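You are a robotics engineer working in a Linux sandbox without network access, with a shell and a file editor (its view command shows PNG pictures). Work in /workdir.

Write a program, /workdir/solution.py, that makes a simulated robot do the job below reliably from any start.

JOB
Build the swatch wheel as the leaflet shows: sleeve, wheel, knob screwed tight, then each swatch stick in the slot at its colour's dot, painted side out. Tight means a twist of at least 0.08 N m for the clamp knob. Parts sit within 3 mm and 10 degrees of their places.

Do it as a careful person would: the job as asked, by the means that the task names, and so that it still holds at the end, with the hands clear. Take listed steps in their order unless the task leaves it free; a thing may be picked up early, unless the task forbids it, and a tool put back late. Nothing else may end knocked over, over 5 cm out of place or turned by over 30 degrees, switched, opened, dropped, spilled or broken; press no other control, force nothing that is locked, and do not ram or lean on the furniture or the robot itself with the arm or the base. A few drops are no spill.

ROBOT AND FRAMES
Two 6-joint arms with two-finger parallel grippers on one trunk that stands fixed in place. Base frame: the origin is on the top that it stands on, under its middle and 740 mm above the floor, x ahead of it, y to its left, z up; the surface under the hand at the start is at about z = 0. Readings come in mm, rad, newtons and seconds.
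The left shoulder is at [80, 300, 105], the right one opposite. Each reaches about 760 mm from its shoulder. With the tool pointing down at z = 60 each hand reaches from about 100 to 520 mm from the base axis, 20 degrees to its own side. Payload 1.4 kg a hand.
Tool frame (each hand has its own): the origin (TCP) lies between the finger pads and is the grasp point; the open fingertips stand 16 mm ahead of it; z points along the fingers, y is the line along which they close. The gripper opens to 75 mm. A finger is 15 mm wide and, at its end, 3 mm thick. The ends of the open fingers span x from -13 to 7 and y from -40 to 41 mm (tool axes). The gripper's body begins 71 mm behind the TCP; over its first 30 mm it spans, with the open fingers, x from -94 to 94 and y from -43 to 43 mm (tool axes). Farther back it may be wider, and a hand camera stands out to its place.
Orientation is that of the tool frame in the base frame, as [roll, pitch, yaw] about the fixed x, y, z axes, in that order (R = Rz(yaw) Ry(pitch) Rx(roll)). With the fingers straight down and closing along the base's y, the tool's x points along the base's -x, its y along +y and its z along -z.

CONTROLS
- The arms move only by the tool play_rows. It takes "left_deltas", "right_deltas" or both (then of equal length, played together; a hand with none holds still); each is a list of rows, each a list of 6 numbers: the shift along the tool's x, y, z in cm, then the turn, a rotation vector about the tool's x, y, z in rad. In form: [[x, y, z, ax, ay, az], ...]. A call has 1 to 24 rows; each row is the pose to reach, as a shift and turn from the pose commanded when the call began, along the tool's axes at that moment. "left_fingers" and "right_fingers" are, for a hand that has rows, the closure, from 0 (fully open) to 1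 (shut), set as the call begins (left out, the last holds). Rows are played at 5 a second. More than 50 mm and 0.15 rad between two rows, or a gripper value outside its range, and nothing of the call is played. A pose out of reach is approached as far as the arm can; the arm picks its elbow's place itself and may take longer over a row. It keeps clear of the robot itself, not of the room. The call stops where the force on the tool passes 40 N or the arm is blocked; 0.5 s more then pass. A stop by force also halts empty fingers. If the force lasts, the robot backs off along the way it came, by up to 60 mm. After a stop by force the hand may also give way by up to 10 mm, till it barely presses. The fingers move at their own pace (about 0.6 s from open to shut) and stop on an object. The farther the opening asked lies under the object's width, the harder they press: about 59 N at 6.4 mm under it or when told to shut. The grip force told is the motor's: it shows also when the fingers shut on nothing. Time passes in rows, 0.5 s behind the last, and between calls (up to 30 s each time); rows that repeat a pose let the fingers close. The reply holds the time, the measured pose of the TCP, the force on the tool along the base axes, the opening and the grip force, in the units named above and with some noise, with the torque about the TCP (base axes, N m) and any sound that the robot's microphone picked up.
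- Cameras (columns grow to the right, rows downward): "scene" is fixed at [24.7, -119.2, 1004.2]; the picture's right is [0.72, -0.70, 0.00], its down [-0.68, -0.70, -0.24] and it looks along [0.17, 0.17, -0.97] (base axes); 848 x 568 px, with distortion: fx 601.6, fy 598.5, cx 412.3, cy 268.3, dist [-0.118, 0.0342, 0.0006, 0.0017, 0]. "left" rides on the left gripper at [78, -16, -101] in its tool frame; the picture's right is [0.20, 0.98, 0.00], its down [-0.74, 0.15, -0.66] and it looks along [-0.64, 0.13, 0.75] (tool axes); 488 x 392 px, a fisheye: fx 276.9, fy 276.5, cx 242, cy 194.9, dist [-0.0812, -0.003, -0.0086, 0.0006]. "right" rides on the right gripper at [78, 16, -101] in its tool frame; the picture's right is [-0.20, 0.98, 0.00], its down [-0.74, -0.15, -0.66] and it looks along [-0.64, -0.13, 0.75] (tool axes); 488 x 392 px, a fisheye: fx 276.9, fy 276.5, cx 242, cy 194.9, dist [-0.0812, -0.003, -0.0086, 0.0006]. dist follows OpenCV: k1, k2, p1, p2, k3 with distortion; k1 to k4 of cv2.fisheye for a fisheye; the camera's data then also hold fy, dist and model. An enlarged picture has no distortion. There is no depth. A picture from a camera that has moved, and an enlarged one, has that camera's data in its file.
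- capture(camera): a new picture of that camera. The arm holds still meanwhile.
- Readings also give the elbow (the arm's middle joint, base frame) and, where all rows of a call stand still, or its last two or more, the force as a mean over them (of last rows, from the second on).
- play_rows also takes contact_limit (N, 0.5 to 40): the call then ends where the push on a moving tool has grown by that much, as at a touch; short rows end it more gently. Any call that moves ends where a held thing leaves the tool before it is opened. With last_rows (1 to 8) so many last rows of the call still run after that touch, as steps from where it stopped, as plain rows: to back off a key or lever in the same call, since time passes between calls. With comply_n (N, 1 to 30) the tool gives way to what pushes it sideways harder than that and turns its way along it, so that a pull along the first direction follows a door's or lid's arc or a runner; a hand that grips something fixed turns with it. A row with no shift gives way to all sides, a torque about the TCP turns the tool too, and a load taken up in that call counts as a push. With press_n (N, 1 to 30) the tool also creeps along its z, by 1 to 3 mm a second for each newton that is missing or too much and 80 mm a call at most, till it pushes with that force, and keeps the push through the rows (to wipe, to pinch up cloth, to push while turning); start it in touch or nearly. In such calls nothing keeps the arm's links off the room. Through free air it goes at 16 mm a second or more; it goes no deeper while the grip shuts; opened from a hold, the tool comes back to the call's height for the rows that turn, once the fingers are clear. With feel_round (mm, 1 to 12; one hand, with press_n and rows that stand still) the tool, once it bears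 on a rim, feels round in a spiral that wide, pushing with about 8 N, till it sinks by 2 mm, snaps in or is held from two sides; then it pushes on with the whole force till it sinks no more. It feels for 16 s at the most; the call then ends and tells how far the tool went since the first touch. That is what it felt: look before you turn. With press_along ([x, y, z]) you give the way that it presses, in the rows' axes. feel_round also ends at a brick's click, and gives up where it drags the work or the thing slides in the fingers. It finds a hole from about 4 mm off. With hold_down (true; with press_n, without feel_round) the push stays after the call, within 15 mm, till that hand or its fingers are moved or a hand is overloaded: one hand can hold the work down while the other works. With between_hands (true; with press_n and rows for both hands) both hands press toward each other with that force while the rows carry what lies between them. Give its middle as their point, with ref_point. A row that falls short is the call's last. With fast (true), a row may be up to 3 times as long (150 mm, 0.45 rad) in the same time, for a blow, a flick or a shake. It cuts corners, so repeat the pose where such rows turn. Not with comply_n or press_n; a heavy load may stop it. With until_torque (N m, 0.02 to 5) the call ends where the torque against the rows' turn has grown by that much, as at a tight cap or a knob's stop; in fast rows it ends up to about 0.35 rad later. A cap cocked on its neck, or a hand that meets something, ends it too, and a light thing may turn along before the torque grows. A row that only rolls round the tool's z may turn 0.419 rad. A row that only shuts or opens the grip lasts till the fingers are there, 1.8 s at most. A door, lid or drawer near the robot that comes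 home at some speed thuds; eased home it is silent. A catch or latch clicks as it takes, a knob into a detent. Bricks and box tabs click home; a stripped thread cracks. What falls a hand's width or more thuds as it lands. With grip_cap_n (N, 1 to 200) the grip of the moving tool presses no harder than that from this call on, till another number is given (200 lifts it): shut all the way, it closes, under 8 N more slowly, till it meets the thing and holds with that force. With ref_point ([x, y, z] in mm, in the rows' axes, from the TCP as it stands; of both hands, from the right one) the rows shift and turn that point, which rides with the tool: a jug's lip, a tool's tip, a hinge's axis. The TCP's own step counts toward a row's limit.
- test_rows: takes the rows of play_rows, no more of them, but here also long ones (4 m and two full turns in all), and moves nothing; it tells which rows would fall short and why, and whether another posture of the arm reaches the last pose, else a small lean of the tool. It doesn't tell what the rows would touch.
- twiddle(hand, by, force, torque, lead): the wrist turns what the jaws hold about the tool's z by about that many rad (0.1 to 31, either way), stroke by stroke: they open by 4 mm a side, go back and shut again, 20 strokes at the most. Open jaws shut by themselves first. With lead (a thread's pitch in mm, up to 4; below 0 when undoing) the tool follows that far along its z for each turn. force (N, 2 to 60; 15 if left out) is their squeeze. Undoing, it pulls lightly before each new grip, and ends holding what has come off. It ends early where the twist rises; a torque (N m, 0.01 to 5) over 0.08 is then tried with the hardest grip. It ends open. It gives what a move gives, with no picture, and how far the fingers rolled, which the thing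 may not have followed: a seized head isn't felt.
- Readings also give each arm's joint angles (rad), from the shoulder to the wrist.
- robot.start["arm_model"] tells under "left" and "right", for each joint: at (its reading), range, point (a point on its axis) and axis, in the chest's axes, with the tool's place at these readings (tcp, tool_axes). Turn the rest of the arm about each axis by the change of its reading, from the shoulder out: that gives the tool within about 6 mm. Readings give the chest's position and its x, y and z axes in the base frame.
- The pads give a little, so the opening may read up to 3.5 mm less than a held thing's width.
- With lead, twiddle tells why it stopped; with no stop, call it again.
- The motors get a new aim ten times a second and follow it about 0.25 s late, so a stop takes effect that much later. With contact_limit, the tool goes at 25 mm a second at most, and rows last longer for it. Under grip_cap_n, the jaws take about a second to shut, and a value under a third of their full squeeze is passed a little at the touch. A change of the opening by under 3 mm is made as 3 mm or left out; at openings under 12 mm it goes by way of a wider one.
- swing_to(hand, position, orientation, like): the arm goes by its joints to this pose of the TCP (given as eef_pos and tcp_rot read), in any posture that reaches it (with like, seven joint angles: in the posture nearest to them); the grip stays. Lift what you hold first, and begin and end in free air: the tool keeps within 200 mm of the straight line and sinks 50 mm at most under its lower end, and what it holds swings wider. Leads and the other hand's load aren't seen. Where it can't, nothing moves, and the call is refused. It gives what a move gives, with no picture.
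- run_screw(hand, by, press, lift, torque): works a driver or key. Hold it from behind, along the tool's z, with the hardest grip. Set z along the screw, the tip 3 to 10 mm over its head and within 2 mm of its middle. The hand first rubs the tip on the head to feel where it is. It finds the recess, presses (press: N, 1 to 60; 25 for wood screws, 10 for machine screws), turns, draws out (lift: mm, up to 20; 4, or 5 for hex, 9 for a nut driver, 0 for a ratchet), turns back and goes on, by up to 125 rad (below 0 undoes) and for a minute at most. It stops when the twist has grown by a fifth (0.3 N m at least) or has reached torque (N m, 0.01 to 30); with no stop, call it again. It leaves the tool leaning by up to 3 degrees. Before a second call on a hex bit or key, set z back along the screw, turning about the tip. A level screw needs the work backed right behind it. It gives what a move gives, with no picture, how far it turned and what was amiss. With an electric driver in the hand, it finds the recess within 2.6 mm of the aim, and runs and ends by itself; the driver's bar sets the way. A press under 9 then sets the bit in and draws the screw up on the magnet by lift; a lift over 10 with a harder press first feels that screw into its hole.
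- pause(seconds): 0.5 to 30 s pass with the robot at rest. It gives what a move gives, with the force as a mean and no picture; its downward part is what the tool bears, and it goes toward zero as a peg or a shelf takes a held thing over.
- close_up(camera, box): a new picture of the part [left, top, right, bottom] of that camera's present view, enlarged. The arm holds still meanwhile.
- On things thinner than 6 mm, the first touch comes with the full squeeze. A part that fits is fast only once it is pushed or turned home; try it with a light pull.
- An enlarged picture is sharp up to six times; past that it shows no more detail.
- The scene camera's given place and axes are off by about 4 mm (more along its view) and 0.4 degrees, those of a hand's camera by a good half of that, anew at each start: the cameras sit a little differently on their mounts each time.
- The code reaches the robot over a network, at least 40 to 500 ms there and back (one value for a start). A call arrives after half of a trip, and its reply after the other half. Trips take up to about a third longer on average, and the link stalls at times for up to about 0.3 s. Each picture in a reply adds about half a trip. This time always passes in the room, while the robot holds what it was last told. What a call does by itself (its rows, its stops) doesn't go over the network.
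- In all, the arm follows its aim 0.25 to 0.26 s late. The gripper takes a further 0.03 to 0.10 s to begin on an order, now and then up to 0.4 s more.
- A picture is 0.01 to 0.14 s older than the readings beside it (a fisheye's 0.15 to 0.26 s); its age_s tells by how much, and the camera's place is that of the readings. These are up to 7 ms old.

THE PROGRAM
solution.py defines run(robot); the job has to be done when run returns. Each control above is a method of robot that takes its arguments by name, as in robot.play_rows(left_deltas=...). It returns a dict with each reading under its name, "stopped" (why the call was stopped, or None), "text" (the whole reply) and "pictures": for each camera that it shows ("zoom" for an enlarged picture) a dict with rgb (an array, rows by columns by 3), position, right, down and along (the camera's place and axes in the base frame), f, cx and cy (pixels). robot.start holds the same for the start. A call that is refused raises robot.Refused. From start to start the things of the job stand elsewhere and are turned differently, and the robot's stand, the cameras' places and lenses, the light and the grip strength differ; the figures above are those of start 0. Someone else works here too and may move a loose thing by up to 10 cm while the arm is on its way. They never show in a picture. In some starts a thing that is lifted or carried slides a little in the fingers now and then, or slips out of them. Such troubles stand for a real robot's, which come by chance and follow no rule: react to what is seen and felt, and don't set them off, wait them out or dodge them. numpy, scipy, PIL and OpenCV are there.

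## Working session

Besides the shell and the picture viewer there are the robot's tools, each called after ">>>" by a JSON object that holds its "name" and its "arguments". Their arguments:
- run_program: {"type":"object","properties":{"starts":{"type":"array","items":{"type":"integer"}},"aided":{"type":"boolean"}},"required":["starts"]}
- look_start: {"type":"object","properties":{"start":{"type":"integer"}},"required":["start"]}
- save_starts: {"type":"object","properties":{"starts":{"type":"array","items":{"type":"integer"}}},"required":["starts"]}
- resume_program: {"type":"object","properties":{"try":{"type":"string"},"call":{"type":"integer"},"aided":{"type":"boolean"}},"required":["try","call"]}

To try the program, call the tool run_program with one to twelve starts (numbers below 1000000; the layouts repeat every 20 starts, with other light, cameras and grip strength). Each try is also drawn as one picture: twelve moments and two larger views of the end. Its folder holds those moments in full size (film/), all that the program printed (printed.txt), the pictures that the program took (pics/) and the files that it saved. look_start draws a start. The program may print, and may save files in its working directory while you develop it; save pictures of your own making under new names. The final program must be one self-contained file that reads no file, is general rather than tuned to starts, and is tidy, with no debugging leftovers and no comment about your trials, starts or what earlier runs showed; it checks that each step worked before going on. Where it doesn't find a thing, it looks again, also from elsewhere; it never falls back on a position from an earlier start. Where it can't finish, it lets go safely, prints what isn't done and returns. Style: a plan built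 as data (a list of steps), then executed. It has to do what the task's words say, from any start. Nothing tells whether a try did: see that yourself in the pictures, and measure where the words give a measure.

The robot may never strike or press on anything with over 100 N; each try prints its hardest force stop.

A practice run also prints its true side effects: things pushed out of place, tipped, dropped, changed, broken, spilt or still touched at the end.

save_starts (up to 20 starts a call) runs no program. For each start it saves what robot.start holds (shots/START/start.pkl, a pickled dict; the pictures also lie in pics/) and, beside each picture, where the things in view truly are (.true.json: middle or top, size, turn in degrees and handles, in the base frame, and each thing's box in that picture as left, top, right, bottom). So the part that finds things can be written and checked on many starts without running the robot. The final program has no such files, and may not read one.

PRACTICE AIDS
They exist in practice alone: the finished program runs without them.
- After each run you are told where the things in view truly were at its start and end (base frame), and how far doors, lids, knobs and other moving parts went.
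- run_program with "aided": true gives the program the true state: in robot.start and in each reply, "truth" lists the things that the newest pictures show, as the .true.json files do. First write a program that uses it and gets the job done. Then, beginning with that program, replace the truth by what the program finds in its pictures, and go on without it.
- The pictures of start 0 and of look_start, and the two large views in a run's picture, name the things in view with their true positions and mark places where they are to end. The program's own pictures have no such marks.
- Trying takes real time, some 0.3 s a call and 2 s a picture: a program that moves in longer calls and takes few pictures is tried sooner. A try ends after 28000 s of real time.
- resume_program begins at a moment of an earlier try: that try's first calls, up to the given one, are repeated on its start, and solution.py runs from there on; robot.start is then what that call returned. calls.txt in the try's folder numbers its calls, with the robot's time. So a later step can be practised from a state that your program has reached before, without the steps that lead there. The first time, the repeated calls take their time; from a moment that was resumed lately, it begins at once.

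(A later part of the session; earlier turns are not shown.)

>>> {"name": "run_program", "arguments": {"starts": [22,25,27,28,30,31,32,33,34,35,36,37], "aided": true}}

```text
start 22: the program ran to its end; ended at 950 s after 592 calls; force stops 0; side effects: none; picture: runs/017_start22/film.png
truly, at the start (base frame, mm): spacer sleeve middle [410.0, -119.0, 33.0], turned 124.0 degrees; slotted wheel middle [365.0, 235.0, 25.0], turned -70.0 degrees; red swatch stick middle [227.0, 152.0, 45.0], turned -90.0 degrees; orange swatch stick middle [227.0, -160.0, 45.0], turned -90.0 degrees; yellow swatch stick middle [227.0, 288.0, 45.0], turned -90.0 degrees; green swatch stick middle [227.0, -228.0, 45.0], turned -90.0 degrees; teal swatch stick middle [227.0, 220.0, 45.0], turned -90.0 degrees; blue swatch stick middle [227.0, -92.0, 45.0], turned -90.0 degrees; purple swatch stick middle [227.0, -262.0, 45.0], turned -90.0 degrees; pink swatch stick middle [227.0, 322.0, 45.0], turned -90.0 degrees; brown swatch stick middle [227.0, -194.0, 45.0], turned -90.0 degrees; black swatch stick middle [227.0, 254.0, 45.0], turned -90.0 degrees; white swatch stick middle [227.0, -126.0, 45.0], turned -90.0 degrees; grey swatch stick middle [227.0, 186.0, 45.0], turned -90.0 degrees; clamp knob middle [345.0, -246.0, 17.0], turned -97.0 degrees; swatch wheel leaflet middle [607.0, 88.0, 133.0], turned -86.0 degrees
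truly, at the end (base frame, mm): spacer sleeve middle [295.0, 30.0, 47.0], turned 123.0 degrees; slotted wheel middle [295.0, 30.0, 89.0], turned -94.0 degrees; red swatch stick middle [233.0, 34.0, 112.0], turned -94.0 degrees; orange swatch stick middle [241.0, 3.0, 112.0], turned -64.0 degrees; yellow swatch stick middle [262.0, -20.0, 112.0], turned -34.0 degrees; green swatch stick middle [291.0, -30.0, 112.0], turned -4.0 degrees; teal swatch stick middle [321.0, -24.0, 112.0], turned 26.0 degrees; blue swatch stick middle [345.0, -3.0, 112.0], turned 56.0 degrees; purple swatch stick middle [360.0, 26.0, 112.0], turned 86.0 degrees; pink swatch stick middle [354.0, 59.0, 112.0], turned 116.0 degrees; brown swatch stick middle [328.0, 79.0, 112.0], turned 146.0 degrees; black swatch stick middle [299.0, 95.0, 112.0], turned 176.0 degrees; white swatch stick middle [266.0, 88.0, 112.0], turned -154.0 degrees; grey swatch stick middle [241.0, 66.0, 112.0], turned -124.0 degrees; clamp knob middle [295.0, 30.0, 114.0], turned -83.0 degrees; swatch wheel foot middle [295.0, 30.0, 63.0], turned -90.0 degrees

start 25: the program ran to its end; ended at 154 s after 93 calls; force stops 0; side effects: none; picture: runs/017_start25/film.png
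truly, at the start (base frame, mm): spacer sleeve middle [387.0, -165.0, 33.0], turned -94.0 degrees; slotted wheel middle [357.0, 208.0, 25.0], turned -20.0 degrees; red swatch stick middle [227.0, 152.0, 45.0], turned -90.0 degrees; orange swatch stick middle [227.0, -160.0, 45.0], turned -90.0 degrees; yellow swatch stick middle [227.0, 288.0, 45.0], turned -90.0 degrees; green swatch stick middle [227.0, -228.0, 45.0], turned -90.0 degrees; teal swatch stick middle [227.0, 220.0, 45.0], turned -90.0 degrees; purple swatch stick middle [227.0, -262.0, 45.0], turned -90.0 degrees; pink swatch stick middle [227.0, 322.0, 45.0], turned -90.0 degrees; brown swatch stick middle [227.0, -194.0, 45.0], turned -90.0 degrees; black swatch stick middle [227.0, 254.0, 45.0], turned -90.0 degrees; white swatch stick middle [227.0, -126.0, 45.0], turned -90.0 degrees; grey swatch stick middle [227.0, 186.0, 45.0], turned -90.0 degrees; clamp knob middle [322.0, -215.0, 17.0], turned -174.0 degrees; swatch wheel leaflet middle [600.0, 96.0, 133.0], turned -92.0 degrees; green parts board middle [330.0, 30.0, 10.0], turned -90.0 degrees
truly, at the end (base frame, mm): spacer sleeve middle [295.0, 30.0, 47.0], turned -107.0 degrees; slotted wheel middle [295.0, 30.0, 89.0], turned -90.0 degrees; red swatch stick middle [227.0, 152.0, 45.0], turned -90.0 degrees; orange swatch stick middle [227.0, -160.0, 45.0], turned -90.0 degrees; yellow swatch stick middle [227.0, 288.0, 45.0], turned -90.0 degrees; green swatch stick middle [227.0, -228.0, 45.0], turned -90.0 degrees; teal swatch stick middle [227.0, 220.0, 45.0], turned -90.0 degrees; blue swatch stick middle [227.0, -92.0, 45.0], turned -90.0 degrees; purple swatch stick middle [227.0, -262.0, 45.0], turned -90.0 degrees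; pink swatch stick middle [227.0, 322.0, 45.0], turned -90.0 degrees; brown swatch stick middle [227.0, -194.0, 45.0], turned -90.0 degrees; black swatch stick middle [227.0, 254.0, 45.0], turned -90.0 degrees; white swatch stick middle [227.0, -126.0, 45.0], turned -90.0 degrees; grey swatch stick middle [227.0, 186.0, 45.0], turned -90.0 degrees; clamp knob middle [322.0, -215.0, 17.0], turned -174.0 degrees; green parts board middle [330.0, 30.0, 10.0], turned -90.0 degrees
CRASH <run_path>.Setback: the knob could not be fitted

start 27: the program ran to its end; ended at 534 s after 268 calls; force stops 0; side effects: swatch blue is still touched; picture: runs/017_start27/film.png
truly, at the start (base frame, mm): spacer sleeve middle [425.0, -112.0, 33.0], turned 130.0 degrees; slotted wheel middle [365.0, 235.0, 25.0], turned -70.0 degrees; orange swatch stick middle [227.0, -160.0, 45.0], turned -90.0 degrees; yellow swatch stick middle [227.0, 288.0, 45.0], turned -90.0 degrees; green swatch stick middle [227.0, -228.0, 45.0], turned -90.0 degrees; blue swatch stick middle [227.0, -92.0, 45.0], turned -90.0 degrees; purple swatch stick middle [227.0, -262.0, 45.0], turned -90.0 degrees; pink swatch stick middle [227.0, 322.0, 45.0], turned -90.0 degrees; brown swatch stick middle [227.0, -194.0, 45.0], turned -90.0 degrees; black swatch stick middle [227.0, 254.0, 45.0], turned -90.0 degrees; white swatch stick middle [227.0, -126.0, 45.0], turned -90.0 degrees; clamp knob middle [360.0, -205.0, 17.0], turned -90.0 degrees; green parts board middle [330.0, 30.0, 10.0], turned -90.0 degrees; swatch wheel foot middle [295.0, 30.0, 63.0], turned -90.0 degrees; swatch wheel leaflet middle [585.0, 44.0, 133.0], turned -88.0 degrees
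truly, at the end (base frame, mm): spacer sleeve middle [295.0, 29.0, 47.0], turned 160.0 degrees; slotted wheel middle [295.0, 30.0, 89.0], turned -90.0 degrees; red swatch stick middle [224.0, 152.0, 45.0], turned -90.0 degrees; orange swatch stick middle [224.0, -160.0, 45.0], turned -90.0 degrees; yellow swatch stick middle [224.0, 288.0, 45.0], turned -90.0 degrees; green swatch stick middle [224.0, -228.0, 45.0], turned -90.0 degrees; teal swatch stick middle [224.0, 220.0, 45.0], turned -90.0 degrees; blue swatch stick middle [225.0, -261.0, 74.0], turned 91.0 degrees; purple swatch stick middle [356.0, 29.0, 112.0], turned 88.0 degrees; pink swatch stick middle [348.0, 59.0, 112.0], turned 120.0 degrees; brown swatch stick middle [224.0, -194.0, 45.0], turned -90.0 degrees; black swatch stick middle [224.0, 254.0, 45.0], turned -90.0 degrees; white swatch stick middle [224.0, -126.0, 45.0], turned -90.0 degrees; grey swatch stick middle [224.0, 186.0, 45.0], turned -90.0 degrees; clamp knob middle [295.0, 30.0, 114.0], turned -90.0 degrees; swatch wheel foot middle [295.0, 30.0, 63.0], turned -90.0 degrees
the blue could not be fitted

start 28: the program ran to its end; ended at 964 s after 602 calls; force stops 0; side effects: none; picture: runs/017_start28/film.png
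truly, at the start (base frame, mm): spacer sleeve middle [435.0, -156.0, 33.0], turned -20.0 degrees; slotted wheel middle [348.0, 253.0, 25.0], turned 108.0 degrees; red swatch stick middle [227.0, 152.0, 45.0], turned -90.0 degrees; orange swatch stick middle [227.0, -160.0, 45.0], turned -90.0 degrees; yellow swatch stick middle [227.0, 288.0, 45.0], turned -90.0 degrees; green swatch stick middle [227.0, -228.0, 45.0], turned -90.0 degrees; teal swatch stick middle [227.0, 220.0, 45.0], turned -90.0 degrees; purple swatch stick middle [227.0, -262.0, 45.0], turned -90.0 degrees; pink swatch stick middle [227.0, 322.0, 45.0], turned -90.0 degrees; brown swatch stick middle [227.0, -194.0, 45.0], turned -90.0 degrees; black swatch stick middle [227.0, 254.0, 45.0], turned -90.0 degrees; white swatch stick middle [227.0, -126.0, 45.0], turned -90.0 degrees; grey swatch stick middle [227.0, 186.0, 45.0], turned -90.0 degrees; clamp knob middle [360.0, -205.0, 17.0], turned -90.0 degrees; swatch wheel leaflet middle [579.0, 155.0, 133.0], turned -88.0 degrees; green parts board middle [330.0, 30.0, 10.0], turned -90.0 degrees
truly, at the end (base frame, mm): spacer sleeve middle [295.0, 30.0, 47.0], turned 25.0 degrees; slotted wheel middle [295.0, 30.0, 89.0], turned -91.0 degrees; red swatch stick middle [234.0, 31.0, 112.0], turned -93.0 degrees; orange swatch stick middle [241.0, 0.0, 112.0], turned -59.0 degrees; yellow swatch stick middle [264.0, -21.0, 112.0], turned -31.0 degrees; green swatch stick middle [294.0, -30.0, 112.0], turned -1.0 degrees; teal swatch stick middle [324.0, -22.0, 112.0], turned 29.0 degrees; blue swatch stick middle [346.0, -1.0, 112.0], turned 59.0 degrees; purple swatch stick middle [354.0, 29.0, 112.0], turned 89.0 degrees; pink swatch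 stick middle [347.0, 59.0, 112.0], turned 119.0 degrees; brown swatch stick middle [325.0, 81.0, 112.0], turned 149.0 degrees; black swatch stick middle [296.0, 95.0, 112.0], turned 179.0 degrees; white swatch stick middle [263.0, 87.0, 112.0], turned -151.0 degrees; grey swatch stick middle [239.0, 63.0, 112.0], turned -121.0 degrees; clamp knob middle [295.0, 30.0, 114.0], turned -76.0 degrees; swatch wheel foot middle [295.0, 30.0, 63.0], turned -90.0 degrees

start 30: the program ran to its end; ended at 937 s after 539 calls; force stops 0; side effects: none; picture: runs/017_start30/film.png
truly, at the start (base frame, mm): spacer sleeve middle [342.0, -96.0, 33.0], turned 0.0 degrees; slotted wheel middle [365.0, 235.0, 25.0], turned -70.0 degrees; red swatch stick middle [227.0, 152.0, 45.0], turned -90.0 degrees; orange swatch stick middle [227.0, -160.0, 45.0], turned -90.0 degrees; yellow swatch stick middle [227.0, 288.0, 45.0], turned -90.0 degrees; green swatch stick middle [227.0, -228.0, 45.0], turned -90.0 degrees; teal swatch stick middle [227.0, 220.0, 45.0], turned -90.0 degrees; purple swatch stick middle [227.0, -262.0, 45.0], turned -90.0 degrees; pink swatch stick middle [227.0, 322.0, 45.0], turned -90.0 degrees; brown swatch stick middle [227.0, -194.0, 45.0], turned -90.0 degrees; black swatch stick middle [227.0, 254.0, 45.0], turned -90.0 degrees; grey swatch stick middle [227.0, 186.0, 45.0], turned -90.0 degrees; clamp knob middle [360.0, -205.0, 17.0], turned -90.0 degrees; green parts board middle [330.0, 30.0, 10.0], turned -90.0 degrees; swatch wheel foot middle [295.0, 30.0, 63.0], turned -90.0 degrees; swatch wheel leaflet middle [605.0, 71.0, 133.0], turned -87.0 degrees
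truly, at the end (base frame, mm): spacer sleeve middle [333.0, 167.0, 47.0], turned -28.0 degrees; slotted wheel middle [333.0, 166.0, 89.0], turned -87.0 degrees; red swatch stick middle [261.0, 285.0, 45.0], turned -88.0 degrees; orange swatch stick middle [274.0, -26.0, 45.0], turned -88.0 degrees; yellow swatch stick middle [256.0, 421.0, 45.0], turned -88.0 degrees; green swatch stick middle [274.0, -54.0, 21.0], turned -68.0 degrees; teal swatch stick middle [364.0, 115.0, 112.0], turned 33.0 degrees; blue swatch stick middle [389.0, 133.0, 112.0], turned 62.0 degrees; purple swatch stick middle [395.0, 169.0, 112.0], turned 93.0 degrees; pink swatch stick middle [387.0, 201.0, 112.0], turned 123.0 degrees; brown swatch stick middle [361.0, 205.0, 116.0], turned 157.0 degrees; black swatch stick middle [309.0, 199.0, 89.0], turned -54.0 degrees; white swatch stick middle [297.0, 220.0, 112.0], turned -147.0 degrees; grey swatch stick middle [277.0, 195.0, 112.0], turned -118.0 degrees; clamp knob middle [333.0, 166.0, 114.0], turned -54.0 degrees; swatch wheel foot middle [333.0, 166.0, 63.0], turned -88.0 degrees
the green could not be fitted
the yellow could not be fitted
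the orange could not be fitted
the red could not be fitted

start 31: the program ran to its end; ended at 942 s after 552 calls; force stops 0; side effects: none; picture: runs/017_start31/film.png
truly, at the start (base frame, mm): spacer sleeve middle [391.0, -134.0, 33.0], turned -12.0 degrees; slotted wheel middle [365.0, 235.0, 25.0], turned -70.0 degrees; red swatch stick middle [227.0, 152.0, 45.0], turned -90.0 degrees; orange swatch stick middle [227.0, -160.0, 45.0], turned -90.0 degrees; yellow swatch stick middle [227.0, 288.0, 45.0], turned -90.0 degrees; green swatch stick middle [227.0, -228.0, 45.0], turned -90.0 degrees; teal swatch stick middle [227.0, 220.0, 45.0], turned -90.0 degrees; blue swatch stick middle [227.0, -92.0, 45.0], turned -90.0 degrees; purple swatch stick middle [227.0, -262.0, 45.0], turned -90.0 degrees; pink swatch stick middle [227.0, 322.0, 45.0], turned -90.0 degrees; brown swatch stick middle [227.0, -194.0, 45.0], turned -90.0 degrees; black swatch stick middle [227.0, 254.0, 45.0], turned -90.0 degrees; white swatch stick middle [227.0, -126.0, 45.0], turned -90.0 degrees; grey swatch stick middle [227.0, 186.0, 45.0], turned -90.0 degrees; clamp knob middle [389.0, -245.0, 17.0], turned 39.0 degrees; green parts board middle [330.0, 30.0, 10.0], turned -90.0 degrees
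truly, at the end (base frame, mm): spacer sleeve middle [294.0, 30.0, 47.0], turned -27.0 degrees; slotted wheel middle [294.0, 30.0, 89.0], turned -90.0 degrees; red swatch stick middle [229.0, 30.0, 112.0], turned -90.0 degrees; orange swatch stick middle [242.0, 0.0, 112.0], turned -60.0 degrees; yellow swatch stick middle [261.0, -27.0, 112.0], turned -30.0 degrees; green swatch stick middle [294.0, -30.0, 112.0], turned 0.0 degrees; teal swatch stick middle [327.0, -27.0, 112.0], turned 30.0 degrees; blue swatch stick middle [350.0, -3.0, 112.0], turned 60.0 degrees; purple swatch stick middle [353.0, 29.0, 112.0], turned 90.0 degrees; pink swatch stick middle [346.0, 59.0, 112.0], turned 120.0 degrees; brown swatch stick middle [324.0, 82.0, 112.0], turned 151.0 degrees; black swatch stick middle [294.0, 89.0, 112.0], turned 180.0 degrees; white swatch stick middle [264.0, 81.0, 112.0], turned -150.0 degrees; grey swatch stick middle [238.0, 63.0, 112.0], turned -120.0 degrees; clamp knob middle [294.0, 30.0, 114.0], turned 70.0 degrees; swatch wheel foot middle [294.0, 30.0, 63.0], turned -90.0 degrees

start 32: the program ran to its end; ended at 510 s after 270 calls; force stops 0; side effects: swatch blue is still touched; picture: runs/017_start32/film.png
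truly, at the start (base frame, mm): spacer sleeve middle [337.0, -147.0, 33.0], turned -51.0 degrees; slotted wheel middle [331.0, 244.0, 25.0], turned -102.0 degrees; red swatch stick middle [227.0, 152.0, 45.0], turned -90.0 degrees; orange swatch stick middle [227.0, -160.0, 45.0], turned -90.0 degrees; yellow swatch stick middle [227.0, 288.0, 45.0], turned -90.0 degrees; green swatch stick middle [227.0, -228.0, 45.0], turned -90.0 degrees; teal swatch stick middle [227.0, 220.0, 45.0], turned -90.0 degrees; blue swatch stick middle [227.0, -92.0, 45.0], turned -90.0 degrees; purple swatch stick middle [227.0, -262.0, 45.0], turned -90.0 degrees; pink swatch stick middle [227.0, 322.0, 45.0], turned -90.0 degrees; brown swatch stick middle [227.0, -194.0, 45.0], turned -90.0 degrees; black swatch stick middle [227.0, 254.0, 45.0], turned -90.0 degrees; white swatch stick middle [227.0, -126.0, 45.0], turned -90.0 degrees; grey swatch stick middle [227.0, 186.0, 45.0], turned -90.0 degrees; clamp knob middle [360.0, -205.0, 17.0], turned -90.0 degrees; swatch wheel leaflet middle [589.0, 105.0, 133.0], turned -92.0 degrees
truly, at the end (base frame, mm): spacer sleeve middle [296.0, 30.0, 47.0], turned -86.0 degrees; slotted wheel middle [296.0, 30.0, 89.0], turned -89.0 degrees; red swatch stick middle [229.0, 151.0, 45.0], turned -90.0 degrees; orange swatch stick middle [230.0, -160.0, 45.0], turned -90.0 degrees; yellow swatch stick middle [229.0, 287.0, 45.0], turned -90.0 degrees; green swatch stick middle [231.0, -226.0, 45.0], turned -89.0 degrees; teal swatch stick middle [229.0, 220.0, 45.0], turned -90.0 degrees; blue swatch stick middle [225.0, -261.0, 73.0], turned 91.0 degrees; purple swatch stick middle [359.0, 31.0, 112.0], turned 88.0 degrees;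 pink swatch stick middle [347.0, 61.0, 112.0], turned 121.0 degrees; brown swatch stick middle [231.0, -195.0, 45.0], turned -90.0 degrees; black swatch stick middle [229.0, 254.0, 45.0], turned -90.0 degrees; white swatch stick middle [225.0, -127.0, 45.0], turned -90.0 degrees; grey swatch stick middle [229.0, 186.0, 45.0], turned -90.0 degrees; clamp knob middle [296.0, 30.0, 114.0], turned -90.0 degrees; swatch wheel foot middle [296.0, 30.0, 63.0], turned -90.0 degrees
the blue could not be fitted

start 33: the program ran to its end; ended at 895 s after 554 calls; force stops 0; side effects: none; picture: runs/017_start33/film.png
truly, at the start (base frame, mm): spacer sleeve middle [357.0, -161.0, 33.0], turned 98.0 degrees; slotted wheel middle [375.0, 209.0, 25.0], turned -175.0 degrees; orange swatch stick middle [227.0, -160.0, 45.0], turned -90.0 degrees; yellow swatch stick middle [227.0, 288.0, 45.0], turned -90.0 degrees; green swatch stick middle [227.0, -228.0, 45.0], turned -90.0 degrees; teal swatch stick middle [227.0, 220.0, 45.0], turned -90.0 degrees; blue swatch stick middle [227.0, -92.0, 45.0], turned -90.0 degrees; purple swatch stick middle [227.0, -262.0, 45.0], turned -90.0 degrees; pink swatch stick middle [227.0, 322.0, 45.0], turned -90.0 degrees; brown swatch stick middle [227.0, -194.0, 45.0], turned -90.0 degrees; black swatch stick middle [227.0, 254.0, 45.0], turned -90.0 degrees; white swatch stick middle [227.0, -126.0, 45.0], turned -90.0 degrees; clamp knob middle [360.0, -205.0, 17.0], turned -90.0 degrees; green parts board middle [330.0, 30.0, 10.0], turned -90.0 degrees; swatch wheel foot middle [295.0, 30.0, 63.0], turned -90.0 degrees; swatch wheel leaflet middle [601.0, 15.0, 133.0], turned -88.0 degrees
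truly, at the end (base frame, mm): spacer sleeve middle [295.0, 31.0, 47.0], turned 67.0 degrees; slotted wheel middle [295.0, 30.0, 89.0], turned -91.0 degrees; red swatch stick middle [231.0, 31.0, 112.0], turned -92.0 degrees; orange swatch stick middle [242.0, 1.0, 112.0], turned -60.0 degrees; yellow swatch stick middle [264.0, -21.0, 112.0], turned -31.0 degrees; green swatch stick middle [294.0, -32.0, 112.0], turned -2.0 degrees; teal swatch stick middle [324.0, -22.0, 112.0], turned 29.0 degrees; blue swatch stick middle [351.0, -3.0, 112.0], turned 59.0 degrees; purple swatch stick middle [360.0, 29.0, 112.0], turned 89.0 degrees; pink swatch stick middle [347.0, 59.0, 112.0], turned 119.0 degrees; brown swatch stick middle [328.0, 86.0, 112.0], turned 149.0 degrees; black swatch stick middle [296.0, 89.0, 112.0], turned 179.0 degrees; white swatch stick middle [266.0, 82.0, 112.0], turned -151.0 degrees; grey swatch stick middle [239.0, 63.0, 112.0], turned -121.0 degrees; clamp knob middle [295.0, 30.0, 114.0], turned -61.0 degrees; swatch wheel foot middle [295.0, 30.0, 63.0], turned -90.0 degrees

start 34: the program ran to its end; ended at 1114 s after 570 calls; force stops 0; side effects: none; picture: runs/017_start34/film.png
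truly, at the start (base frame, mm): spacer sleeve middle [332.0, -127.0, 33.0], turned 29.0 degrees; slotted wheel middle [365.0, 235.0, 25.0], turned -70.0 degrees; orange swatch stick middle [227.0, -160.0, 45.0], turned -90.0 degrees; yellow swatch stick middle [227.0, 288.0, 45.0], turned -90.0 degrees; green swatch stick middle [227.0, -228.0, 45.0], turned -90.0 degrees; teal swatch stick middle [227.0, 220.0, 45.0], turned -90.0 degrees; blue swatch stick middle [227.0, -92.0, 45.0], turned -90.0 degrees; purple swatch stick middle [227.0, -262.0, 45.0], turned -90.0 degrees; pink swatch stick middle [227.0, 322.0, 45.0], turned -90.0 degrees; brown swatch stick middle [227.0, -194.0, 45.0], turned -90.0 degrees; black swatch stick middle [227.0, 254.0, 45.0], turned -90.0 degrees; white swatch stick middle [227.0, -126.0, 45.0], turned -90.0 degrees; clamp knob middle [328.0, -221.0, 17.0], turned 138.0 degrees; green parts board middle [330.0, 30.0, 10.0], turned -90.0 degrees; swatch wheel foot middle [295.0, 30.0, 63.0], turned -90.0 degrees; swatch wheel leaflet middle [589.0, 29.0, 133.0], turned -88.0 degrees
truly, at the end (base frame, mm): spacer sleeve middle [295.0, 30.0, 47.0], turned -3.0 degrees; slotted wheel middle [295.0, 30.0, 89.0], turned -95.0 degrees; red swatch stick middle [231.0, 36.0, 112.0], turned -96.0 degrees; orange swatch stick middle [240.0, 5.0, 112.0], turned -64.0 degrees; yellow swatch stick middle [260.0, -18.0, 112.0], turned -35.0 degrees; green swatch stick middle [289.0, -32.0, 112.0], turned -6.0 degrees; teal swatch stick middle [322.0, -29.0, 112.0], turned 25.0 degrees; blue swatch stick middle [344.0, -4.0, 112.0], turned 55.0 degrees; purple swatch stick middle [360.0, 24.0, 112.0], turned 85.0 degrees; pink swatch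 stick middle [355.0, 57.0, 112.0], turned 115.0 degrees; brown swatch stick middle [331.0, 80.0, 112.0], turned 147.0 degrees; black swatch stick middle [301.0, 95.0, 112.0], turned 175.0 degrees; white swatch stick middle [271.0, 84.0, 112.0], turned -155.0 degrees; grey swatch stick middle [242.0, 68.0, 112.0], turned -125.0 degrees; clamp knob middle [295.0, 30.0, 114.0], turned 124.0 degrees; swatch wheel foot middle [295.0, 30.0, 63.0], turned -90.0 degrees

start 35: the program ran to its end; ended at 931 s after 571 calls; force stops 0; side effects: none; picture: runs/017_start35/film.png
truly, at the start (base frame, mm): spacer sleeve middle [406.0, -98.0, 33.0], turned 37.0 degrees; slotted wheel middle [371.0, 250.0, 25.0], turned -64.0 degrees; red swatch stick middle [227.0, 152.0, 45.0], turned -90.0 degrees; orange swatch stick middle [227.0, -160.0, 45.0], turned -90.0 degrees; yellow swatch stick middle [227.0, 288.0, 45.0], turned -90.0 degrees; green swatch stick middle [227.0, -228.0, 45.0], turned -90.0 degrees; teal swatch stick middle [227.0, 220.0, 45.0], turned -90.0 degrees; blue swatch stick middle [227.0, -92.0, 45.0], turned -90.0 degrees; purple swatch stick middle [227.0, -262.0, 45.0], turned -90.0 degrees; pink swatch stick middle [227.0, 322.0, 45.0], turned -90.0 degrees; brown swatch stick middle [227.0, -194.0, 45.0], turned -90.0 degrees; black swatch stick middle [227.0, 254.0, 45.0], turned -90.0 degrees; white swatch stick middle [227.0, -126.0, 45.0], turned -90.0 degrees; grey swatch stick middle [227.0, 186.0, 45.0], turned -90.0 degrees; clamp knob middle [379.0, -235.0, 17.0], turned -56.0 degrees; green parts board middle [330.0, 30.0, 10.0], turned -90.0 degrees
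truly, at the end (base frame, mm): spacer sleeve middle [295.0, 30.0, 47.0], turned 39.0 degrees; slotted wheel middle [295.0, 30.0, 89.0], turned -86.0 degrees; red swatch stick middle [230.0, 26.0, 112.0], turned -86.0 degrees; orange swatch stick middle [242.0, -6.0, 112.0], turned -56.0 degrees; yellow swatch stick middle [270.0, -24.0, 112.0], turned -26.0 degrees; green swatch stick middle [300.0, -32.0, 112.0], turned 1.0 degrees; teal swatch stick middle [329.0, -19.0, 112.0], turned 34.0 degrees; blue swatch stick middle [349.0, 4.0, 112.0], turned 64.0 degrees; purple swatch stick middle [355.0, 34.0, 112.0], turned 94.0 degrees; pink swatch stick middle [344.0, 63.0, 112.0], turned 124.0 degrees; brown swatch stick middle [321.0, 84.0, 112.0], turned 155.0 degrees; black swatch stick middle [291.0, 90.0, 112.0], turned -175.0 degrees; white swatch stick middle [259.0, 84.0, 112.0], turned -146.0 degrees; grey swatch stick middle [237.0, 58.0, 112.0], turned -116.0 degrees; clamp knob middle [295.0, 30.0, 114.0], turned -11.0 degrees; swatch wheel foot middle [295.0, 30.0, 63.0], turned -90.0 degrees

start 36: the program ran to its end; ended at 902 s after 547 calls; force stops 3, the hardest at 43 N; side effects: wheel disc is still touched; picture: runs/017_start36/film.png
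truly, at the start (base frame, mm): spacer sleeve middle [393.0, -158.0, 33.0], turned 159.0 degrees; slotted wheel middle [325.0, 246.0, 25.0], turned 178.0 degrees; red swatch stick middle [227.0, 152.0, 45.0], turned -90.0 degrees; orange swatch stick middle [227.0, -160.0, 45.0], turned -90.0 degrees; yellow swatch stick middle [227.0, 288.0, 45.0], turned -90.0 degrees; green swatch stick middle [227.0, -228.0, 45.0], turned -90.0 degrees; teal swatch stick middle [227.0, 220.0, 45.0], turned -90.0 degrees; purple swatch stick middle [227.0, -262.0, 45.0], turned -90.0 degrees; pink swatch stick middle [227.0, 322.0, 45.0], turned -90.0 degrees; brown swatch stick middle [227.0, -194.0, 45.0], turned -90.0 degrees; black swatch stick middle [227.0, 254.0, 45.0], turned -90.0 degrees; white swatch stick middle [227.0, -126.0, 45.0], turned -90.0 degrees; grey swatch stick middle [227.0, 186.0, 45.0], turned -90.0 degrees; clamp knob middle [360.0, -205.0, 17.0], turned -90.0 degrees; swatch wheel leaflet middle [576.0, -70.0, 133.0], turned -90.0 degrees; green parts board middle [330.0, 30.0, 10.0], turned -90.0 degrees
truly, at the end (base frame, mm): spacer sleeve middle [292.0, 154.0, 47.0], turned 159.0 degrees; slotted wheel middle [292.0, 153.0, 89.0], turned -86.0 degrees; red swatch stick middle [240.0, 283.0, 45.0], turned -95.0 degrees; orange swatch stick middle [189.0, 59.0, 9.0], turned 129.0 degrees; yellow swatch stick middle [252.0, 417.0, 45.0], turned -95.0 degrees; green swatch stick middle [123.0, -48.0, 2.0], turned 20.0 degrees; teal swatch stick middle [276.0, 111.0, 88.0], turned 82.0 degrees; blue swatch stick middle [417.0, 38.0, 10.0], turned -148.0 degrees; purple swatch stick middle [350.0, 157.0, 112.0], turned 94.0 degrees; pink swatch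 stick middle [340.0, 186.0, 112.0], turned 124.0 degrees; brown swatch stick middle [379.0, -4.0, 10.0], turned -148.0 degrees; black swatch stick middle [194.0, 210.0, 8.0], turned -141.0 degrees; white swatch stick middle [169.0, 167.0, 2.0], turned 165.0 degrees; grey swatch stick middle [174.0, 83.0, 2.0], turned -17.0 degrees; clamp knob middle [292.0, 153.0, 114.0], turned -30.0 degrees; swatch wheel foot middle [292.0, 153.0, 63.0], turned -96.0 degrees
the green could not be fitted
the yellow could not be fitted
the orange could not be fitted
the red could not be fitted

start 37: the program ran to its end; ended at 883 s after 552 calls; force stops 0; side effects: none; picture: runs/017_start37/film.png
truly, at the start (base frame, mm): spacer sleeve middle [440.0, -106.0, 33.0], turned -155.0 degrees; slotted wheel middle [354.0, 218.0, 25.0], turned -147.0 degrees; red swatch stick middle [227.0, 152.0, 45.0], turned -90.0 degrees; orange swatch stick middle [227.0, -160.0, 45.0], turned -90.0 degrees; yellow swatch stick middle [227.0, 288.0, 45.0], turned -90.0 degrees; green swatch stick middle [227.0, -228.0, 45.0], turned -90.0 degrees; teal swatch stick middle [227.0, 220.0, 45.0], turned -90.0 degrees; blue swatch stick middle [227.0, -92.0, 45.0], turned -90.0 degrees; purple swatch stick middle [227.0, -262.0, 45.0], turned -90.0 degrees; pink swatch stick middle [227.0, 322.0, 45.0], turned -90.0 degrees; brown swatch stick middle [227.0, -194.0, 45.0], turned -90.0 degrees; black swatch stick middle [227.0, 254.0, 45.0], turned -90.0 degrees; white swatch stick middle [227.0, -126.0, 45.0], turned -90.0 degrees; grey swatch stick middle [227.0, 186.0, 45.0], turned -90.0 degrees; clamp knob middle [381.0, -223.0, 17.0], turned -50.0 degrees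; green parts board middle [330.0, 30.0, 10.0], turned -90.0 degrees
truly, at the end (base frame, mm): spacer sleeve middle [295.0, 30.0, 47.0], turned -111.0 degrees; slotted wheel middle [295.0, 30.0, 89.0], turned -90.0 degrees; red swatch stick middle [230.0, 30.0, 112.0], turned -91.0 degrees; orange swatch stick middle [243.0, 0.0, 112.0], turned -60.0 degrees; yellow swatch stick middle [263.0, -24.0, 112.0], turned -32.0 degrees; green swatch stick middle [294.0, -31.0, 112.0], turned 0.0 degrees; teal swatch stick middle [324.0, -22.0, 112.0], turned 30.0 degrees; blue swatch stick middle [351.0, -3.0, 112.0], turned 60.0 degrees; purple swatch stick middle [360.0, 29.0, 112.0], turned 90.0 degrees; pink swatch stick middle [346.0, 59.0, 112.0], turned 120.0 degrees; brown swatch stick middle [325.0, 81.0, 112.0], turned 150.0 degrees; black swatch stick middle [295.0, 89.0, 112.0], turned 180.0 degrees; white swatch stick middle [262.0, 86.0, 112.0], turned -150.0 degrees; grey swatch stick middle [239.0, 63.0, 112.0], turned -120.0 degrees; clamp knob middle [295.0, 30.0, 114.0], turned -19.0 degrees; swatch wheel foot middle [295.0, 30.0, 63.0], turned -90.0 degrees
```

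```bash
cd /workdir; for s in 22 25 27 28 30 31 32 33 34 35 36 37; do echo "--- $s: blocked $(grep -c BLOCKED runs/017_start$s/log.txt) unseen $(grep -c UNSEEN runs/017_start$s/log.txt) nowatch $(grep -c NOWATCH runs/017_start$s/log.txt) moved $(grep -c MOVED runs/017_start$s/log.txt)"; grep -E "SETBACK|MOVED|REFUSED" runs/017_start$s/log.txt | cut -c1-140 | head -4; done
```

```text
--- 22: blocked 4 unseen 0 nowatch 0 moved 5
278 MOVED pink [348.0 60.0 112.0] [351.0 62.0 112.0] 120.0 5
292 MOVED teal [228.0 220.0 45.0] [223.0 220.0 45.0] -89.0 5
381 MOVED grey [239.0 61.0 111.0] [242.0 59.0 112.0] -119.0 2
525 MOVED yellow [263.0 -25.0 111.0] [265.0 -22.0 112.0] -30.0 4
--- 25: blocked 0 unseen 0 nowatch 0 moved 0
 75 SETBACK the knob is not where it was
 84 SETBACK the knob is not where it was
 93 SETBACK the knob is not where it was
--- 27: blocked 0 unseen 0 nowatch 0 moved 1
240 MOVED pink [351.0 61.0 111.0] [348.0 59.0 112.0] 120.0 3
254 SETBACK the left arm: a row fell short
261 SETBACK the left arm: a row fell short
268 SETBACK the left arm: a row fell short
--- 28: blocked 0 unseen 0 nowatch 0 moved 3
230 SETBACK the purple has slid in the fingers
231 SETBACK in recover a pose is out of reach
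245 MOVED pink [350.0 60.0 112.0] [346.0 59.0 113.0] 119.0 6
485 MOVED black [295.0 91.0 112.0] [294.0 95.0 112.0] -180.0 5
--- 30: blocked 3 unseen 0 nowatch 0 moved 36
 85 MOVED knob [360.0 -205.0 17.0] [341.0 -173.0 17.0] -89.0 1
 86 MOVED knob [341.0 -173.0 17.0] [324.0 -144.0 17.0] -87.0 0
 86 SETBACK the knob is not where it was
244 MOVED pink [348.0 60.0 112.0] [351.0 62.0 111.0] 120.0 4
--- 31: blocked 0 unseen 0 nowatch 0 moved 0
256 SETBACK the blue has slid in the fingers
257 SETBACK in recover the left arm: a row fell short
--- 32: blocked 1 unseen 0 nowatch 0 moved 29
224 MOVED sleeve [295.0 31.0 47.0] [295.0 32.0 58.0] -86.0 2
224 MOVED wheel [295.0 30.0 89.0] [295.0 33.0 99.0] -90.0 2
224 MOVED red [228.0 152.0 45.0] [228.0 154.0 51.0] -90.0 5
224 MOVED orange [228.0 -160.0 45.0] [228.0 -158.0 62.0] -90.0 5
--- 33: blocked 2 unseen 0 nowatch 0 moved 31
216 MOVED sleeve [295.0 30.0 47.0] [295.0 32.0 56.0] 67.0 2
216 MOVED wheel [294.0 30.0 89.0] [294.0 33.0 98.0] -91.0 2
216 MOVED red [228.0 152.0 45.0] [228.0 153.0 51.0] -90.0 4
216 MOVED orange [228.0 -160.0 45.0] [228.0 -158.0 60.0] -90.0 4
--- 34: blocked 1 unseen 0 nowatch 0 moved 2
312 MOVED blue [349.0 -4.0 111.0] [346.0 -1.0 112.0] 58.0 4
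541 MOVED yellow [257.0 -21.0 111.0] [259.0 -18.0 112.0] -36.0 4
--- 35: blocked 0 unseen 0 nowatch 0 moved 3
 51 SETBACK the left arm: stopped in row 4 (left hand): the held thing left the tool; the commanded pose is now the measured one
 65 SETBACK the left arm: stopped in row 1 (left hand): the held thing left the tool; the commanded pose is now the measured one
402 MOVED grey [239.0 63.0 111.0] [242.0 61.0 112.0] -120.0 0
426 MOVED white [265.0 82.0 112.0] [263.0 86.0 111.0] -150.0 4
--- 36: blocked 0 unseen 0 nowatch 0 moved 24
 79 MOVED knob [360.0 -205.0 17.0] [369.0 -218.0 17.0] -89.0 0
 81 MOVED knob [370.0 -221.0 17.0] [395.0 -256.0 17.0] -83.0 0
 83 SETBACK the knob is not where it was
311 MOVED teal [228.0 220.0 45.0] [224.0 220.0 45.0] -89.0 3
--- 37: blocked 1 unseen 0 nowatch 0 moved 4
360 MOVED teal [320.0 -28.0 112.0] [318.0 -24.0 113.0] 23.0 6
394 MOVED white [269.0 86.0 112.0] [266.0 88.0 112.0] -154.0 5
426 SETBACK the right arm: a row fell short
476 MOVED teal [319.0 -25.0 111.0] [321.0 -22.0 112.0] 26.0 6
```

```bash
cd /workdir && f() { awk -v a=$2 -v b=$3 '$1>=a && $1<=b' runs/017_start$1/log.txt | grep -vE "MOVED (red|orange|yellow|green|teal|white|black|grey|brown|sleeve|knob|pink)" | cut -c1-150; }; echo 33; f 33 208 219; echo 32; f 32 214 226; echo; grep -n "MOVED wheel" runs/017_start30/log.txt runs/017_start36/log.txt | cut -c1-130 | head
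```

```text
33
208 r PIC [208, 0, 365, 156]
208    ok wheel n315 s0.88 x0 [0.1 -0.1 -0.1 -0.0 -0.0 0.1]
208    ok foot n35 s0.91 x0 [0.1 0.1 -0.0 0.0 -0.0 0.0]
208    ok rack n52 s0.75 x1 [-0.4 -0.0 -0.1 0.0 0.0 -0.0]
208    ok pink n105 s0.97 x1 [0.1 0.3 -0.4 0.3 0.0 0.8]
208 released [0.2 0.1 -0.1 0.5 -3.6 2.5] T[347, 59, 112]/119/4
208 ===== purple
208 PLAN grip purple right open 22 q [23.0 -18.0 117.0 89.0 23.0 116.0] tilt 24 0.1s
209 l play_ 13 [269.4 354.9 236.5 -180.0 24.4 -166.3] w 22.4 F [1.6 -0.8 3.4] 
210 r play_ 14 [248.9 -183.3 173.3 170.1 1.2 178.0] w 22.4 F [1.0 -1.1 1.8] 
211 r play_ 13 [223.6 -263.1 107.3 179.8 23.8 89.0] w 22.4 F [1.4 0.0 0.6] 
212 r PIC [81, 0, 304, 223]
212    ok rack n63 s1.00 x5 [-0.7 1.6 0.4 0.4 -0.0 -0.3]
212    ok purple n106 s0.82 x7 [1.8 0.4 -0.7 -0.3 -4.7 -2.9]
213 r play_ 7 [223.0 -265.9 74.2 -175.1 24.3 87.9] w 22.4 F [-0.3 1.9 0.7] 
214 r PIC [48, 0, 326, 277]
214    ok rack n79 s0.82 x0 [0.2 -0.1 0.1 -0.1 0.0 0.1]
214    ok purple n104 s0.86 x6 [-0.7 0.7 -0.7 0.3 -0.0 0.2]
215 r play_ 4 [222.8 -266.3 74.0 -175.0 24.4 87.7] w 2.4 F [-0.6 0.4 0.3] T [0.04, -0.11, 0.09] G 59.9 
216 MOVED wheel [294.0 30.0 89.0] [294.0 33.0 98.0] -91.0 2
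216 MOVED blue [228.0 -92.0 45.0] [228.0 -90.0 58.0] -90.0 4
216 MOVED foot [295.0 30.0 63.0] [295.0 32.0 72.0] -90.0 2
216 r play_ 5 [224.0 -265.9 95.0 -174.5 24.6 88.1] w 2.4 F [-1.7 0.0 -13.6] 
216 PLAN seat wheel [352.7 24.2 76.0 -0.1 0.2 -1.2] q [46.0 29.0 51.0 81.0 -16.0 -38.0] 0.0s
217 MOVED wheel [294.0 33.0 98.0] [295.0 30.0 89.0] -91.0 0
217 MOVED blue [228.0 -90.0 58.0] [228.0 -93.0 45.0] -90.0 6
217 MOVED foot [295.0 32.0 72.0] [295.0 30.0 63.0] -90.0 0
217 r play_ 15 [194.1 -198.6 176.2 -177.9 2.8 171.5] w 2.2 F [-0.8 -0.8 -1.1] 
218 r play_ 15 [356.5 19.3 174.8 -179.5 24.3 -93.1] w 2.2 F [1.8 1.4 1.8] 
219 l play_ 11 [261.9 174.0 234.7 -179.6 41.1 121.4] w 74.8 F [1.6 0.4 0.8] 
32
214 l play_ 6 [350.8 64.3 177.6 179.4 18.8 121.5] w 22.3 F [-3.9 2.7 -2.9] 
215 l PIC [56, 0, 286, 229]
215    ok wheel n285 s0.98 x3 [0.7 -1.2 0.5 0.1 0.1 -0.0]
215    ok rack n95 s0.80 x4 [-0.5 -0.1 -0.5 -0.0 0.1 -0.3]
215    ok pink n104 s0.90 x0 [0.1 0.1 0.0 -0.3 0.3 -0.7]
216 r PIC [205, 3, 361, 160]
216    ok wheel n316 s0.92 x0 [-0.1 -0.2 0.2 -0.0 -0.1 -0.0]
216    ok foot n36 s0.89 x1 [0.2 0.0 0.2 -0.1 -0.1 0.0]
216    ok rack n50 s0.90 x0 [-0.1 0.0 0.0 -0.0 -0.0 -0.0]
216    ok pink n105 s0.97 x4 [-0.0 0.3 -0.4 0.7 0.2 1.7]
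216 released [0.0 0.2 -0.3 0.3 0.5 0.9] T[349, 61, 112]/121/0
216 ===== purple
216 PLAN grip purple right open 22 q [22.0 -16.0 116.0 90.0 22.0 107.0] tilt 24 0.0s
217 l play_ 12 [270.0 353.5 237.9 -179.9 24.6 -166.1] w 22.3 F [2.2 0.5 2.9] 
218 r play_ 14 [258.8 -180.4 173.8 169.5 1.2 178.4] w 21.4 F [2.0 1.6 1.7] 
219 r play_ 13 [234.5 -260.9 108.1 179.9 23.6 89.9] w 21.4 F [1.5 0.4 0.7] 
220 r PIC [81, 0, 304, 222]
220    ok rack n62 s1.00 x2 [0.0 0.6 0.5 0.1 -0.0 -0.3]
220    ok purple n106 s0.92 x22 [3.1 0.3 -0.7 -0.8 -5.6 -3.9]
221 r play_ 7 [233.5 -264.2 73.1 -173.9 23.6 88.1] w 21.4 F [-0.3 -0.9 0.8] 
222 r PIC [46, 0, 326, 279]
222    ok rack n82 s0.88 x0 [-0.1 0.0 0.4 -0.1 0.0 0.0]
222    ok purple n104 s0.84 x6 [-0.8 0.8 -0.7 0.3 0.2 0.2]
223 r play_ 4 [234.6 -263.6 72.5 -174.3 23.6 87.6] w 2.2 F [0.3 0.4 0.5] T [0.0, -0.17, 0.18] G 59.8 
224 MOVED wheel [295.0 30.0 89.0] [295.0 33.0 99.0] -90.0 2
224 MOVED blue [228.0 -92.0 45.0] [228.0 -90.0 60.0] -90.0 5
224 MOVED foot [295.0 30.0 63.0] [295.0 32.0 73.0] -90.0 2
224 r play_ 5 [235.6 -263.2 94.8 -173.5 23.6 88.5] w 2.2 F [-0.7 -1.7 -13.8] 
224 PLAN seat wheel [361.8 28.6 76.4 -0.1 -0.0 -0.4] q [45.0 32.0 46.0 85.0 -17.0 -48.0] 0.0s
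225 MOVED wheel [295.0 33.0 99.0] [296.0 30.0 89.0] -90.0 0
225 MOVED blue [228.0 -90.0 60.0] [229.0 -92.0 45.0] -90.0 2
225 MOVED foot [295.0 32.0 73.0] [296.0 30.0 63.0] -90.0 0
225 r play_ 16 [279.8 -148.3 205.8 177.7 7.6 171.0] w 2.2 F [-2.6 -1.9 -2.7] 
226 r play_ 15 [366.5 25.4 162.9 179.6 22.7 -92.6] w 2.2 F [4.0 2.5 2.5] 

runs/017_start30/log.txt:1146:489 MOVED wheel [295.0 30.0 89.0] [332.0 174.0 113.0] -86.0 5
runs/017_start30/log.txt:1173:492 MOVED wheel [333.0 174.0 111.0] [333.0 166.0 89.0] -87.0 0
runs/017_start36/log.txt:1098:484 MOVED wheel [295.0 30.0 89.0] [291.0 154.0 89.0] -94.0 0
```

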